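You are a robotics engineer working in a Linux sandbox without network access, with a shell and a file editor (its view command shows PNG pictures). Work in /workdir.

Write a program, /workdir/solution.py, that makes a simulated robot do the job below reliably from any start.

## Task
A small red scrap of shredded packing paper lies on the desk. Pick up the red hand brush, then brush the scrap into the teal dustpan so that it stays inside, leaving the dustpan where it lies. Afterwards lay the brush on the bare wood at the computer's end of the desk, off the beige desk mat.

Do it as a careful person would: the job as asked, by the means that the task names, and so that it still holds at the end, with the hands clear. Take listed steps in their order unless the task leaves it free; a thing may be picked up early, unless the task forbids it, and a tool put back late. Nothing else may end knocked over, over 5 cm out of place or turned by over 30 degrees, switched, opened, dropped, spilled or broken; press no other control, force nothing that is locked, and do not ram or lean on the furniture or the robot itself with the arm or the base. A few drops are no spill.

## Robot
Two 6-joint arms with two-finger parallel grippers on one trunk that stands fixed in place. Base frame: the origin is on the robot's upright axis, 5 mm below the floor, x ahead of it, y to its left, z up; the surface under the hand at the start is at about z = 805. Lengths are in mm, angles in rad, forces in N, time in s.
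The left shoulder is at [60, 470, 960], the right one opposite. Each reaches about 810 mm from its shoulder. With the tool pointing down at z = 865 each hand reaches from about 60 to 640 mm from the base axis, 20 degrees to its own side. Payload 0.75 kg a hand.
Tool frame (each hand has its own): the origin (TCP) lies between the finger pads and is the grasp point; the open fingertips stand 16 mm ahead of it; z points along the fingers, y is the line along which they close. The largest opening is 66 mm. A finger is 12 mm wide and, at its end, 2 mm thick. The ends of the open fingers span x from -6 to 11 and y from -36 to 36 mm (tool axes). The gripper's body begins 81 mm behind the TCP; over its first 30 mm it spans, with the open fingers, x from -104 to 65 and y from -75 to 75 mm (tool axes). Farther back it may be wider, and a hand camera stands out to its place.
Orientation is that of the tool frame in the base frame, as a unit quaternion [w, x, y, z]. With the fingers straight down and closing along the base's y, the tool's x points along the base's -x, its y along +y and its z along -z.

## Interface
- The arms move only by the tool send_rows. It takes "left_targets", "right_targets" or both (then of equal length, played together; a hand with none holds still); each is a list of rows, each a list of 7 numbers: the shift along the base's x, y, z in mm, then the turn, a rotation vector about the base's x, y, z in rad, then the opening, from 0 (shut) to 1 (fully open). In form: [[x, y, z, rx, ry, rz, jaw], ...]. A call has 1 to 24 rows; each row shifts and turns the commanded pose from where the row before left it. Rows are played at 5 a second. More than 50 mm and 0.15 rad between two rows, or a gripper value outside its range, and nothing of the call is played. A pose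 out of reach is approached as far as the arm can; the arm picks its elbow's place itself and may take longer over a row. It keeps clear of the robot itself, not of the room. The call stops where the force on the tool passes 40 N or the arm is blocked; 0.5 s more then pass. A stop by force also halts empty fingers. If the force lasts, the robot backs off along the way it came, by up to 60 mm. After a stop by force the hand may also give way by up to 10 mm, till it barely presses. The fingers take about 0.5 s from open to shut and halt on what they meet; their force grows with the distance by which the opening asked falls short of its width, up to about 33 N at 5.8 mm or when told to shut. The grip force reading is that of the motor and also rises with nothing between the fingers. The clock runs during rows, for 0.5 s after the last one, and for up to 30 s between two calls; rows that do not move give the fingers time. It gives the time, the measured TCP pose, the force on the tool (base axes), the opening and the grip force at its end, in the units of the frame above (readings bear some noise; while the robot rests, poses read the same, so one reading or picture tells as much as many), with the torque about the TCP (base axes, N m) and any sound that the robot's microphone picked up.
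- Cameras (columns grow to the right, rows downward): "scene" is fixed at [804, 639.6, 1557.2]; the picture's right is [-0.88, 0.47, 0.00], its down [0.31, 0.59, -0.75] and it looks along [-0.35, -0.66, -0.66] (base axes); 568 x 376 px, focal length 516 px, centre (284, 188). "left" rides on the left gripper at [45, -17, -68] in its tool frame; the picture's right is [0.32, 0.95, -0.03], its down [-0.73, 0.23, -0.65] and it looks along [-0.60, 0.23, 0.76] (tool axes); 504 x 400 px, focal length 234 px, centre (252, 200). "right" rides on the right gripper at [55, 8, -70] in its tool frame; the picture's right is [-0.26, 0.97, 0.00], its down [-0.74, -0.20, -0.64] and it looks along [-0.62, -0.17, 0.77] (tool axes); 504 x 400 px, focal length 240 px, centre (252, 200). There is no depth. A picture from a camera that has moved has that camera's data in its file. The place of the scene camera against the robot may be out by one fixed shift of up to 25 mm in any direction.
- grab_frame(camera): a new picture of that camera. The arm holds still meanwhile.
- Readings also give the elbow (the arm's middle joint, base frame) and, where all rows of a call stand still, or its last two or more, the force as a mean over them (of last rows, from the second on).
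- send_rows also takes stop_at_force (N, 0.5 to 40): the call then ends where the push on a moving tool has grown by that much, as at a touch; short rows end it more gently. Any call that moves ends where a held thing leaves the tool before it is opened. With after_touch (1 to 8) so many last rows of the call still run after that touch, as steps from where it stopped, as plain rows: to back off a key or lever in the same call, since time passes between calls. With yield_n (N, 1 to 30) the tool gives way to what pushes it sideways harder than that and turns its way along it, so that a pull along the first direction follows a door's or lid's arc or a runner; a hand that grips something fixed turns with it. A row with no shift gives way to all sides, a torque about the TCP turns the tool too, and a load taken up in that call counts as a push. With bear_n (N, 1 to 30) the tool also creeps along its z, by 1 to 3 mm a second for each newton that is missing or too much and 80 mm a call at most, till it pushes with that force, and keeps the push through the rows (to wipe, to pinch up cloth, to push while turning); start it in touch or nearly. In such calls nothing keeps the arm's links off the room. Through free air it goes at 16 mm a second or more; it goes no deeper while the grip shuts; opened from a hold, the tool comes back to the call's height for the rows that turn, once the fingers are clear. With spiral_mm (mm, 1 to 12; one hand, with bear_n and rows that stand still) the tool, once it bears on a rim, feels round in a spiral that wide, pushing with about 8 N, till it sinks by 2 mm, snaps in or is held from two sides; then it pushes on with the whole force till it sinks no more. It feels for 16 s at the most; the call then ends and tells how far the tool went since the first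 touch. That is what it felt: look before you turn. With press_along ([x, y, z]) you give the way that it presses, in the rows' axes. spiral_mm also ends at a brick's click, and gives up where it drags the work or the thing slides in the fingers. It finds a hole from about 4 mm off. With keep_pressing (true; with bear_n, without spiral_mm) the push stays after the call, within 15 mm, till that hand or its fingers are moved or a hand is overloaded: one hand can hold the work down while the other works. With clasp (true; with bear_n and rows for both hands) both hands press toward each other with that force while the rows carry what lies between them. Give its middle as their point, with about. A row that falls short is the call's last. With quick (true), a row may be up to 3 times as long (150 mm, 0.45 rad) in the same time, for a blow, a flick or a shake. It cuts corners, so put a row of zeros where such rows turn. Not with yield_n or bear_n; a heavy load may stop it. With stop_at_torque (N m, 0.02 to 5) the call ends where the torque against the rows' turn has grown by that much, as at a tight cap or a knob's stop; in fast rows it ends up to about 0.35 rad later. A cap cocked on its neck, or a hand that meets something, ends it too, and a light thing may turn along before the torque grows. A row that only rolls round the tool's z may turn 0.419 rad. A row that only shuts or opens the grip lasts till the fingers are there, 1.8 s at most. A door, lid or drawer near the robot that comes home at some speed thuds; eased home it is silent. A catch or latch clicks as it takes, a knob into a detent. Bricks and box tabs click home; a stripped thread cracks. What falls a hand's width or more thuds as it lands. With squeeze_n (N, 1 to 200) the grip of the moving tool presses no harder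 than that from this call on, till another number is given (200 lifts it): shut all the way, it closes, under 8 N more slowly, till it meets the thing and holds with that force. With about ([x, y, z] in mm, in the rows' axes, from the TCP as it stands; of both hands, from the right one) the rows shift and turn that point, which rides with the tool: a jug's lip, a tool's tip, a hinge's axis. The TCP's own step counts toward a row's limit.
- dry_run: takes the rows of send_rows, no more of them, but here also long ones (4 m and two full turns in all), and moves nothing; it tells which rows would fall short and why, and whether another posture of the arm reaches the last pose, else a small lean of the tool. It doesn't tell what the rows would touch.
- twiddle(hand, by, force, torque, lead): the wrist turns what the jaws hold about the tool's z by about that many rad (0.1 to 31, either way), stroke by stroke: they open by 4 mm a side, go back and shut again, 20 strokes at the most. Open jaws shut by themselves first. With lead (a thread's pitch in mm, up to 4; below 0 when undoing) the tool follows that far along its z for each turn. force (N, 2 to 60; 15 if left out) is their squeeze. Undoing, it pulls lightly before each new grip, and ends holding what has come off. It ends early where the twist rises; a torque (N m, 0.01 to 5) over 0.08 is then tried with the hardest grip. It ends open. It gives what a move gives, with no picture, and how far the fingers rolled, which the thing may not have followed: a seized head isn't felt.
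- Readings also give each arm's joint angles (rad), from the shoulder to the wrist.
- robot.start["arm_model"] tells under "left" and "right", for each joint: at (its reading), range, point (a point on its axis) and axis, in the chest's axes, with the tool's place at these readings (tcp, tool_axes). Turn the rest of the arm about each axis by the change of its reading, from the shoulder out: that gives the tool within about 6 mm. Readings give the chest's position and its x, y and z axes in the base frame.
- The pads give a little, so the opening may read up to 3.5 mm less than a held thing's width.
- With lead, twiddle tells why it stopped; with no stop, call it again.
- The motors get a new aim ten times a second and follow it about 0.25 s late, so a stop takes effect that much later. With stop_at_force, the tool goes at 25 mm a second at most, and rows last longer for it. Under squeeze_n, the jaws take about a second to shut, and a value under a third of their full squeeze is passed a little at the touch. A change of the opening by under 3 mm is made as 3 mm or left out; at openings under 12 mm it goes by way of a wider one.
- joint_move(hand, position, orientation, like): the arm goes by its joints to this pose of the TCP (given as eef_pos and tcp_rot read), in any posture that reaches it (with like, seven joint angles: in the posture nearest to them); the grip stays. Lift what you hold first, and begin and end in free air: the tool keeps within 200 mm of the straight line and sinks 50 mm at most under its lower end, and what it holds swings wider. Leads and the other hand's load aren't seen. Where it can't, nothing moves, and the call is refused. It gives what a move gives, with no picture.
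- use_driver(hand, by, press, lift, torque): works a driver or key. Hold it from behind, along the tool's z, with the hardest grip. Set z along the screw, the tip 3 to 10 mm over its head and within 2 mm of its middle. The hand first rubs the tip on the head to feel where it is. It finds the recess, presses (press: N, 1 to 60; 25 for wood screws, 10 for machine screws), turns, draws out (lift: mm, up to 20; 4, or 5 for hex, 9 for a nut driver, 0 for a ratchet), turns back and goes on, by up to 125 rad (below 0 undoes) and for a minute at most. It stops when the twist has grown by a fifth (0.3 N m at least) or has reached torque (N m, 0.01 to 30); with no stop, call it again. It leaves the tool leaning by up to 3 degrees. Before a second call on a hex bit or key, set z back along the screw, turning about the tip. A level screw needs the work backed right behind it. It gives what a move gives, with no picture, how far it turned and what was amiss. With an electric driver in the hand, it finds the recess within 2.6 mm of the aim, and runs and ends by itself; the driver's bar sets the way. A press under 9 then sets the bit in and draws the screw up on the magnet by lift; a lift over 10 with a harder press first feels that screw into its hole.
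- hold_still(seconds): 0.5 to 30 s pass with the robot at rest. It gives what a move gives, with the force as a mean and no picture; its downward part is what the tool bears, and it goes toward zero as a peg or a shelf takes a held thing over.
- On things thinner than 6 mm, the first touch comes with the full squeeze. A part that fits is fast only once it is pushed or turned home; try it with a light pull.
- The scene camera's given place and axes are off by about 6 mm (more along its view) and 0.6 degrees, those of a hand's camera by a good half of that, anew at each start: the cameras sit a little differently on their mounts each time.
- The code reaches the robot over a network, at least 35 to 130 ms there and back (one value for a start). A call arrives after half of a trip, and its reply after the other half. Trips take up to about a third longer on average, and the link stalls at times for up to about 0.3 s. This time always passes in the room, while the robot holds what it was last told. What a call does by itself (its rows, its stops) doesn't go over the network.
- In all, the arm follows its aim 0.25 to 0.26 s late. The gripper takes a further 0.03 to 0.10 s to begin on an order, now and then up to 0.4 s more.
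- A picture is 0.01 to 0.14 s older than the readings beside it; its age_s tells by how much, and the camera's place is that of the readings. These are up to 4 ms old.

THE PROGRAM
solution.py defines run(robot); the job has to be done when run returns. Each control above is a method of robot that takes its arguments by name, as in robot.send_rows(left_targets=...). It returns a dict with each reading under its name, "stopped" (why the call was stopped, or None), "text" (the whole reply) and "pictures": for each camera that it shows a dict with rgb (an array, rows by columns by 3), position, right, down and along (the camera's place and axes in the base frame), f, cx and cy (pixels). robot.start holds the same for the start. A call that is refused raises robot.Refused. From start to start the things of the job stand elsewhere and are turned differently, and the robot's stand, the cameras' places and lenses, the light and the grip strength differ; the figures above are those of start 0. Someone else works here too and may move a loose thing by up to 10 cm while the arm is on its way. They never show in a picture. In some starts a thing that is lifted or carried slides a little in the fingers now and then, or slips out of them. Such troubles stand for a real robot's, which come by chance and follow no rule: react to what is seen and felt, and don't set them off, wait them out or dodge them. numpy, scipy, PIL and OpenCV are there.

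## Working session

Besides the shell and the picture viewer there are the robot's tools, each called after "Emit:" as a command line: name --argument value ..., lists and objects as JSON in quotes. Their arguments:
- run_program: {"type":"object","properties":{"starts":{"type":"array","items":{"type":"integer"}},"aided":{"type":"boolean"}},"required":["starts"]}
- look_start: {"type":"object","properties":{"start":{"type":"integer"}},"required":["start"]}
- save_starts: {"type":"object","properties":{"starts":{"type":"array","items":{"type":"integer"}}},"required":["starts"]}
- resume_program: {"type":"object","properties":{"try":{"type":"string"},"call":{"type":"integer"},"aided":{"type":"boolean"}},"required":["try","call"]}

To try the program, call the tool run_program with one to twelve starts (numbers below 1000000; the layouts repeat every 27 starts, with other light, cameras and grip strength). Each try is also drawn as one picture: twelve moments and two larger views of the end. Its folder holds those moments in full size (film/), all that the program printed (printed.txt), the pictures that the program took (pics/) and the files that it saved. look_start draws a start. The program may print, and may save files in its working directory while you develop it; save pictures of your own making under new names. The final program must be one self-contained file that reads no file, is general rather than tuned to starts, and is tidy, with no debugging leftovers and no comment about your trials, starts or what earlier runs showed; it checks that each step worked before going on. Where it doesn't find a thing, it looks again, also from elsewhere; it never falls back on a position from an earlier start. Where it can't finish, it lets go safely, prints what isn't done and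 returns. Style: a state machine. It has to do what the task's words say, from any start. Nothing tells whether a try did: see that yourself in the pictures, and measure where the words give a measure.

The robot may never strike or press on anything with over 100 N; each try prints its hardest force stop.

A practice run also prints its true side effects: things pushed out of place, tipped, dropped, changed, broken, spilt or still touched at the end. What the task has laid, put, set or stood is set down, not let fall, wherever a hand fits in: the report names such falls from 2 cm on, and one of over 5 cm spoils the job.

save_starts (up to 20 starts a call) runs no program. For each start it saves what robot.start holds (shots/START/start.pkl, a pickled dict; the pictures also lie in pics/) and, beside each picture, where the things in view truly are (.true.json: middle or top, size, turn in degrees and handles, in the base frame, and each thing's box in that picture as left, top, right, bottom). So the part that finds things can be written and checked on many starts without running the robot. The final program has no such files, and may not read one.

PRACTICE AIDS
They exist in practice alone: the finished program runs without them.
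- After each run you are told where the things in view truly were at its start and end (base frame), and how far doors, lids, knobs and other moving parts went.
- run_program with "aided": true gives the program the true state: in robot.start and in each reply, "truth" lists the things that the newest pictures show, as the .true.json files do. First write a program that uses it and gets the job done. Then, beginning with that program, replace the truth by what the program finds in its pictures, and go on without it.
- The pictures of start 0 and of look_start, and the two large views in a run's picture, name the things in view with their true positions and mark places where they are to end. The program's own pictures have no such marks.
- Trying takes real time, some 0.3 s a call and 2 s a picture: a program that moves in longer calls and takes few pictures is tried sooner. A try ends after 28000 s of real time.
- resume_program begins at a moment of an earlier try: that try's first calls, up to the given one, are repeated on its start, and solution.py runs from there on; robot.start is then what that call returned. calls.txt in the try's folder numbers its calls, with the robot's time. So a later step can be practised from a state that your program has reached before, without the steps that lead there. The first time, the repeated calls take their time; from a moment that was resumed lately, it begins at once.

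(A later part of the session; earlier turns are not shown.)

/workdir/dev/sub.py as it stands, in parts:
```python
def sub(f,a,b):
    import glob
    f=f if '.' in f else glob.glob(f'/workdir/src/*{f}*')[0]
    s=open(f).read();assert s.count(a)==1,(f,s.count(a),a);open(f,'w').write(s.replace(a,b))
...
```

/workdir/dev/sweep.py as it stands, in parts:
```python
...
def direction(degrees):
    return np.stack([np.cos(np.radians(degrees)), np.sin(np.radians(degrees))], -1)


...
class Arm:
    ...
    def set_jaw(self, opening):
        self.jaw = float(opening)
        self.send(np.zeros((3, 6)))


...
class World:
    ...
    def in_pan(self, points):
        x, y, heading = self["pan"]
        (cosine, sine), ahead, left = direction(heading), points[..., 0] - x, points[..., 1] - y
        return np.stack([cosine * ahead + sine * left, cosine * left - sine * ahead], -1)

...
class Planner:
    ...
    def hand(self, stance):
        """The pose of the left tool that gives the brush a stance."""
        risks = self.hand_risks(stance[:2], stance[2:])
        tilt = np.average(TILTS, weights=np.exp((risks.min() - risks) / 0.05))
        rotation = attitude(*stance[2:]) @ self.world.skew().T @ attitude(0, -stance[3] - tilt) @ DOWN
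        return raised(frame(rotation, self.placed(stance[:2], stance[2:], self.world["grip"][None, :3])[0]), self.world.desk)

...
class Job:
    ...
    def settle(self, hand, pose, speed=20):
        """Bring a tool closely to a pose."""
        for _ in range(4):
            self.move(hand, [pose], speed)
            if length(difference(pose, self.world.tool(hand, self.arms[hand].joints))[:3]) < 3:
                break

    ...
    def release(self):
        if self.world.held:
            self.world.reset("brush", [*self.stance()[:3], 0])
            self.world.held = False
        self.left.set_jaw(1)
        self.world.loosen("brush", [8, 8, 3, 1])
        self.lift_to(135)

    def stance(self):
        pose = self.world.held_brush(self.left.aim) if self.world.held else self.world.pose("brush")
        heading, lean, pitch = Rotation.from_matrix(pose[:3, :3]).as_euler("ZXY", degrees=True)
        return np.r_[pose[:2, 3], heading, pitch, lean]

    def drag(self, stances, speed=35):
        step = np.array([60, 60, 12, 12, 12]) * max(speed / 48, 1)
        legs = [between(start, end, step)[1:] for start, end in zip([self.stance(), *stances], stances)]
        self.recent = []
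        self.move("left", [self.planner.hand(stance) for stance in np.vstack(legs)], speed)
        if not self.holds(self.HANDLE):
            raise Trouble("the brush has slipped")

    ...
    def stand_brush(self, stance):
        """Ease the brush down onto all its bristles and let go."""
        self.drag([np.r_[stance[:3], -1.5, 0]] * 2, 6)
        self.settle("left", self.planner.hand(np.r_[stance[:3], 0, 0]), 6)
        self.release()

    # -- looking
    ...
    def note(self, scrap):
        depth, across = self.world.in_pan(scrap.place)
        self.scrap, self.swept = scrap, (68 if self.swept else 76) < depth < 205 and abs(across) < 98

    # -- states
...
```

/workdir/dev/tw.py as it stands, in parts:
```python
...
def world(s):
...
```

```bash
cd /workdir; cat dev/build.py dev/spy.py dev/sub.py dev/log.sh; ls runs | tail -30; cat dev/e52.py
```

```text
import glob,sys,shutil
src=''.join(open(f).read() for f in sorted(glob.glob('/workdir/src/*.py')))
open('/workdir/dev/sweep.py','w').write(src)
if 'final' in sys.argv: open('/workdir/solution.py','w').write(src)
elif 'dev' in sys.argv: open('/workdir/solution.py','w').write(src+open('/workdir/dev/hook.py').read())
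"wraps the program for development: logs replies, prints comparisons with the truth"
import pickle,time,traceback,os,signal
import numpy as np
def plain(o):
    if type(o).__name__ in('Edge','Scrap','Stroke'): return {'__c':type(o).__name__,**{k:plain(v) for k,v in vars(o).items()}}
    if isinstance(o,(list,tuple)): return type(o)(plain(k) for k in o)
    if isinstance(o,(np.ndarray,set)): return o.copy()
    return o
def unplain(G,o):
    if isinstance(o,dict) and '__c' in o:
        r=object.__new__(G[o['__c']]);r.__dict__.update({k:unplain(G,v) for k,v in o.items() if k!='__c'});return r
    if isinstance(o,(list,tuple)): return type(o)(unplain(G,k) for k in o)
    return o
def parts(job): return dict(job=job,world=job.world,planner=job.planner,**job.arms)
def snap(job): return {n:{k:plain(v) for k,v in vars(o).items() if k not in('robot','arms','left','world','planner','views','recent','index')} for n,o in parts(job).items()}
def restore(G,run,key,robot=None):
    "the Job of an earlier run at the start of a state (call number, state name)"
    L=pickle.load(open(f'/workdir/runs/{run}/log.pkl','rb'));S=pickle.load(open(f'/workdir/runs/{run}/snap.pkl','rb'))[key]
    class F: start=L[0]
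    job=G['Job'](F)
    for n,o in parts(job).items(): o.__dict__.update({k:unplain(G,v) for k,v in S[n].items()})
    job.robot=robot
    for a in job.arms.values(): a.robot=robot
    return job
def wrap(G):
    real=G['run'];Job=G['Job'];World=G['World'];Planner=G['Planner']
    L=[];T={};out=[];J={};SN={}
    i=lambda v:' '.join('%d'%round(float(k)) for k in np.ravel(v))
    def say(*a): out.append(' '.join(map(str,a)))
    def note(o):
        tr=o.get('truth') or []
        if isinstance(tr,dict): tr=tr['things']
        for t in tr: T[t['name']+('_top' if 'top' in t else '')]=t
        if 't' in o: J['t']=o['t']
    class R:
        def __init__(s,r): s.r=r;s.start=r.start;s.Refused=r.Refused;L.append(dict(r.start));note(r.start)
        def __getattr__(s,n):
            f=getattr(s.r,n)
            def g(**k):
                signal.alarm(0)
                if time.time()-J['t0']>2400 or len(L)>420: raise SystemError('watchdog: too long')
                o=f(**k);signal.alarm(240);d={a:b for a,b in o.items() if a!='pictures'};d['call']=(n,k)
                if n=='grab_frame': d['cam']=k['camera'];d['pic']=dict(o['pictures'][k['camera']])
                L.append(d);note(o)
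                if o.get('stopped'): say('   STOP',len(L)-1,o['stopped'][:150])
                return o
            return g
    def tpan():
        P=T['dustpan'];return np.r_[P['centre'][:2]+171.5*G['direction'](P['yaw']),P['yaw']+180]
    def rel(p):
        x,y,h=tpan();return (np.array(p[:2])-[x,y])@G['direction']([h,h+90]).T
    def status(job):
        w=job.world;s=''
        if 'dustpan' in T and 'paper shred' in T:
            J.setdefault('p0',np.r_[T['dustpan']['centre'][:2],T['dustpan']['yaw']]);S=T['paper shred']
            s+=' TRUE S[%s a%d t%d] dpan[%s]'%(i(rel(S['centre'])),(S['yaw']-tpan()[2])%180,S['tilt'],i(G['wrap'](np.r_[T['dustpan']['centre'][:2],T['dustpan']['yaw']]-J['p0'])))
            if 'hand brush' in T and 'brush' in w.known and 'pan' in w.known:
                B=T['hand brush'];P=w.pose('brush');c=G['apply'](P,[-138,0,39])
                s+=' berr[%s z%d y%.1f]'%(i(w.in_pan(c)-rel(B['centre'])),round(c[2]-w.desk-B['centre'][2]+T['standing desk right end_top']['top'][2]),G['wrap'](G['bearing'](P[:,0])-w['pan'][2]-B['yaw']+tpan()[2]))
            if 'keycap box' in T and w.box and w.box_room(w.from_pan([0,-100]))<90: b=T['keycap box'];s+=' gap %d/%d'%(w.box_room(w.from_pan([0,-100])),(tpan()[:2]-100*G['direction'](tpan()[2]+90)-b['centre'][:2])@G['direction'](b['yaw']-90)-b['size'][1]/2)
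        return s
    def state(n):
        f=getattr(Job,n)
        def g(job):
            J['job']=job;SN[len(L)-1,n]=snap(job);say('%s @%d t%d'%(n.upper(),len(L)-1,J.get('t',0)))
            try: r=f(job)
            except G['Trouble'] as e: say('   TROUBLE',e,status(job));raise
            w=job.world
            if n in('find_scrap','peek','uncover','survey','inspect','recover'): say('   ->',('S[%s]'%i(w.in_pan(job.sighting().place)) if w.mat and job.sighting() else 'S?'),status(job),('grip['+i(w['grip'])+'] w%.1f'%job.left.width if w.held else ''))
            return r
        g.__name__=n;setattr(Job,n,g)
    names=list(Job.__dict__);
    for n in names[names.index('survey'):]:
        if callable(Job.__dict__[n]) and n not in('after_trouble','decide'): state(n)
    m=World.measure;srch=World.search;ln=World.learn
    def learn(w,v,*a):
        pre={t:m(w,t,v)[0] for t in sorted(w.known)};J['s']=[];r=ln(w,v,*a)
        say('    pic',len(L)-1,v.hand[0],''.join(sorted(x[0].replace('b',x[-1].replace('h','b')) for x in v.things)),*['%s(%d %.2f %.1f)'%(t[:2],f.hits,f.agreement,f.surprise) for t,f in pre.items()],*J['s'],*(['sc[%s L%d c%.2f d%d]'%(i(w.in_pan(c.place)),2*G['length'](c.half),c.contrast,G['length'](w.camera(v)[:3,3]-np.r_[c.place,w.desk])) for c in v.specks] if w.mat else []))
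        return r
    def search(w,t,v):
        r=srch(w,t,v)
        if r[0]: J['s'].append('found-%s(%d %.2f %.1f)'%(t[:2],r[0].hits,r[0].agreement,r[0].surprise))
        return r
    rg=World.regain_grip
    def regain(w,v):
        r=rg(w,v)
        if r[0]: J['s'].append('slid(%d %.2f %.1f)'%(r[0].hits,r[0].agreement,r[0].surprise))
        return r
    World.learn=learn;World.search=search;World.regain_grip=regain
    dr=Job.drag
    def drag(job,stances,speed=35):
        dr(job,stances,speed);w=job.world;P=w.held_brush(job.left.joints);g=stances[-1];h,l,p=G['Rotation'].from_matrix(P[:3,:3]).as_euler('ZXY',degrees=True)
        say('    drag',len(L)-1,'to',i([*w.in_pan(g),*g[2:]]),'err',i([*G['direction']([g[2],g[2]+90])@(P[:2,3]-g[:2]),h-g[2],p-g[3],l-g[4]]))
    Job.drag=drag
    rt=Planner.route
    def route(p,s):
        t=time.time();c,ch=rt(p,s);ST=G['STYLES']
        say('    plan %.1f %.1fs'%(c,time.time()-t),*['| phi%d/%d h%d p%d-%d r%.0f ->[%s]'%(k.slant,round(k.slant+k.start[2]-k.end[2]),k.start[2],k.start[3],k.end[3],k.risk,i(p.world.in_pan(k.target))) for k in ch[:1]],'+%d'%(len(ch)-1))
        return c,ch
    Planner.route=route
    def run(robot):
        def bark(*a): raise SystemError('watchdog: stuck')
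        J['t0']=time.time();signal.signal(signal.SIGALRM,bark);signal.alarm(240)
        try: real(R(robot))
        except BaseException: say(traceback.format_exc()[-700:])
        finally:
            signal.alarm(0);pickle.dump(L,open('log.pkl','wb'));pickle.dump(SN,open('snap.pkl','wb'));open('spy.txt','w').write('\n'.join(out)+'\n')
            print('strokes',sum(l.startswith('SWEEP') for l in out),'troubles',sum('TROUBLE' in l for l in out),'t',J.get('t'),'wall',int(time.time()-J['t0']),'cpu',int(time.process_time()));print(out[-1][:110])
    return run
def sub(f,a,b):
    import glob
    f=f if '.' in f else glob.glob(f'/workdir/src/*{f}*')[0]
    s=open(f).read();assert s.count(a)==1,(f,s.count(a),a);open(f,'w').write(s.replace(a,b))
def cut(f,a,z,b):
    import glob
    f=f if '.' in f else glob.glob(f'/workdir/src/*{f}*')[0]
    s=open(f).read();assert s.count(a)==1,(f,s.count(a),a);i=s.index(a);k=s.index(z,i+1) if z else len(s);open(f,'w').write(s[:i]+b+s[k:])
grep -E '^   (->|TROUBLE|STOP| plan)|^UNCOVER|^PEEK|^LAY|^REGRIP|^TAKE' /workdir/runs/$1/spy.txt | sed 's/berr.*//; s/ dpan\[0 0 0\]//; s/^ *//; s/ TRUE S/T/; s/ [0-9.]*s |//' | head -${2:-40} | tr '\n' ' ' | sed 's/plan/\n plan/g' | cut -c1-210; echo
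055_start399
055_start404
056_start380
056_start381
056_start391
056_start394
056_start397
056_start401
056_start402
056_start403
057_start391
058_start391
059_start407
059_start408
059_start418
059_start421
059_start424
059_start428
059_start429
059_start430
060_start100
060_start181
060_start19
060_start208
060_start378
060_start407
060_start418
060_start429
060_start46
060_start73
"true brush round the release"
from rl import *
import glob
for f in sorted(sum((glob.glob(f'../runs/{a}*/log.pkl') for a in sys.argv[1:]),[])):
    L=pickle.load(open(f,'rb'));k=[n for n in range(2,len(L)) if L[n].get('left_grip_width',0)>50 and 15<([0]+[d['left_grip_width'] for d in L[:n] if 'left_grip_width' in d])[-1]<26]
    for n in k:
        o=[]
        for m in range(n-7,n+3):
            d=L[m];B=things(d).get('hand brush')
            if not B or not('left_targets' in d['call'][1] or m==n+2): continue
            if 'left_tcp_rot' in d: w,x,y,z=d['left_tcp_rot'];R=Rotation.from_quat([x,y,z,w]).as_matrix();p=np.array(d['left_eef_pos'])
            if not o: c0=np.array(B['centre'])*[1,1,0]+[0,0,things(L[0])['dustpan']['centre'][2]-32];A=attitude(B['yaw'])
            o.append('%d:%s t%d'%(m-n,' '.join('%d'%v for v in ((B['centre']-c0)@A).round()),B['tilt']))
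        print(f[8:20],*o,sep=' | ')
```

```bash
cd /workdir/dev; cp -r ../src ../src_060; cat > ed.py <<'EOF'
from sub import *
sub('job','''        """Ease the brush down onto all its bristles and let go."""
        self.drag([np.r_[stance[:3], -1.5, 0]] * 2, 6)
        self.settle("left", self.planner.hand(np.r_[stance[:3], 0, 0]), 6)
        self.release()
''','''        """Ease the brush down onto all its bristles, rub them straight and let go."""
        level = np.r_[stance[:3], 0.7, 0]
        self.drag([np.r_[stance[:3], -1, 0], *[level - np.r_[12 * direction(stance[2]), 0, 0, 0], level] * 2], 8)
        self.settle("left", self.planner.hand(level), 6)
        self.release()
''')
sub('job','''        self.left.set_jaw(1)
        self.world.loosen''','''        for width in self.left.width + np.array([6, 12, 20, 60]):
            self.left.set_jaw(min(width / 66, 1))
        self.world.loosen''')
sub('job','''        depth, across = self.world.in_pan(scrap.place)
        self.scrap, self.swept = scrap, (68 if self.swept else 76) < depth < 205 and abs(across) < 98
''','''        """Take in where the scrap lies. While there are strokes left, it has to lie well inside the dustpan."""
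        depth, across = self.world.in_pan(scrap.place)
        margin = 0 if self.swept or not self.strokes_left else 20
        self.scrap, self.swept = scrap, 56 + margin < depth < 205 and abs(across) < 118 - margin
''')
EOF
python ed.py; cat hook.py; cat e10.py; cat e49.py; python e52.py 060_start418 060_start407 060_start429
```

```text
# ======== development hook ========
import sys
sys.path.insert(0, '/workdir/dev')
import spy
run = spy.wrap(globals())
from tw import *
import time
ims=[];ss=list(map(int,sys.argv[1:])) or list(range(27))
for s in ss:
    w,S=world(s);p=Planner(w)
    t=time.time();c,ch=p.route(S);im=sketch(w)
    print(s,'%.1f %.1fs'%(c,time.time()-t),w.in_pan(S.place).round(),*['| phi%d/%d h%d p%d-%d r%.1f >%d,%d a%d'%(k.slant,round(k.slant+k.start[2]-k.end[2]),k.start[2],k.start[3],k.end[3],k.risk,*w.in_pan(k.target).round(),(k.lie-w['pan'][2])%180) for k in ch])
    for k in ch: stance(im,k.start,(0,180,0));stance(im,k.end,(0,0,255));cv2.arrowedLine(im,F(k.scrap),F(k.target),(255,0,0),2)
    ims.append(im)
mont(ims,'/workdir/dev/m.png',min(7,len(ss)),.35 if len(ss)>8 else .6,ss)
"replan at a snapshot: run call"
from sn import *
import time
for a in sys.argv[1:]:
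    run,n=a.split(':');S=pickle.load(open(f'../runs/{run}/snap.pkl','rb'));key=[k for k in S if k[1]=='approach'][int(n)];j=spy.restore(vars(sweep),run,key);w=j.world
    t=time.time();c,ch=j.planner.route(j.scrap)
    print(a,key,'%.1f %.1fs'%(c,time.time()-t),w.in_pan(j.scrap.place).round(),'gaps',w.box_room(w.from_pan([[0,-120],[0,-60],[0,0],[0,60]])).round(),*['\n   | phi%d/%d h%d p%d-%d r%.1f >%d,%d a%d'%(k.slant,round(k.slant+k.start[2]-k.end[2]),k.start[2],k.start[3],k.end[3],k.risk,*w.in_pan(k.target).round(),(k.lie-w['pan'][2])%180) for k in ch])
060_start407 | -5:0 0 40 t1 | -2:-3 -2 41 t4 | -1:-4 1 41 t3 | 0:0 1 40 t0 | 1:0 1 40 t0 | 2:0 1 40 t0
060_start418 | -5:0 0 43 t2 | -2:-2 -2 41 t4 | -1:-1 1 41 t3 | 0:-6 -39 19 t90 | 1:-6 -39 19 t90 | 2:-6 -39 19 t90
060_start429 | -7:0 0 70 t13 | -6:-97 -36 44 t3 | -5:-126 -75 44 t3 | -2:-125 -79 41 t4 | -1:-129 -76 41 t3 | 0:-127 -78 41 t0 | 1:-127 -78 41 t0 | 2:-127 -78 41 t0
```

```bash
cd /workdir/dev; cat > ed.py <<'EOF'
from sub import *
sub('job','level = np.r_[stance[:3], 0.7, 0]','level = np.r_[stance[:3], 1.2, 0]')
sub('job','''        margin = 0 if self.swept or not self.strokes_left else 20
        self.scrap, self.swept = scrap, 56 + margin < depth < 205 and abs(across) < 118 - margin
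''','''        least, widest = (56, 118) if not self.strokes_left else (68, 100) if self.swept else (76, 96)
        self.scrap, self.swept = scrap, least < depth < 205 and abs(across) < widest
''')
EOF
python ed.py; python build.py dev; python e10.py 3 23 25 13 30
```

```text
3 39.2 5.4s [410. -62.] | phi100/100 h-58 p6-6 r0.3 >300,-178 a126 | phi0/0 h-5 p12-12 r0.9 >38,-178 a90 | phi8/8 h-44 p12-12 r0.9 >-15,-146 a50 | phi-22/-22 h-66 p12-12 r6.4 >-22,-84 a28 | phi-88/-88 h-63 p2-14 r14.0 >38,-45 a28 | phi-124/-100 h-22 p6-6 r3.0 >84,-8 a162
23 28.1 17.0s [ 413. -102.] | phi88/88 h-83 p10-10 r0.6 >255,-178 a117 | phi0/0 h-27 p12-12 r1.5 >-15,-146 a83 | phi-77/-77 h-27 p17-17 r8.6 >-22,-84 a83 | phi-88/-88 h-79 p2-14 r5.4 >38,-45 a121 | phi-124/-100 h-38 p4-4 r1.4 >84,-8 a162
25 40.1 5.0s [398.  -4.] | phi88/88 h-37 p6-6 r1.1 >255,-178 a142 | phi0/0 h-3 p12-12 r1.2 >-15,-160 a86 | phi-22/-22 h-68 p12-12 r14.9 >-15,8 a22 | phi-112/-112 h-68 p2-14 r9.9 >115,8 a22
13 21.1 16.7s [ 381. -144.] | phi88/88 h-82 p4-4 r0.0 >255,-178 a107 | phi0/0 h-13 p12-12 r1.0 >-15,-160 a86 | phi-22/-22 h-67 p12-12 r5.8 >-32,-66 a32 | phi-88/-88 h-71 p2-14 r3.8 >38,-24 a32 | phi-112/-88 h-31 p6-6 r1.0 >84,24 a158
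30 39.2 5.0s [410. -62.] | phi100/100 h-58 p6-6 r0.3 >300,-178 a126 | phi0/0 h-5 p12-12 r0.9 >38,-178 a90 | phi8/8 h-44 p12-12 r0.9 >-15,-146 a50 | phi-22/-22 h-66 p12-12 r6.4 >-22,-84 a28 | phi-88/-88 h-63 p2-14 r14.0 >38,-45 a28 | phi-124/-100 h-22 p6-6 r3.0 >84,-8 a162
```

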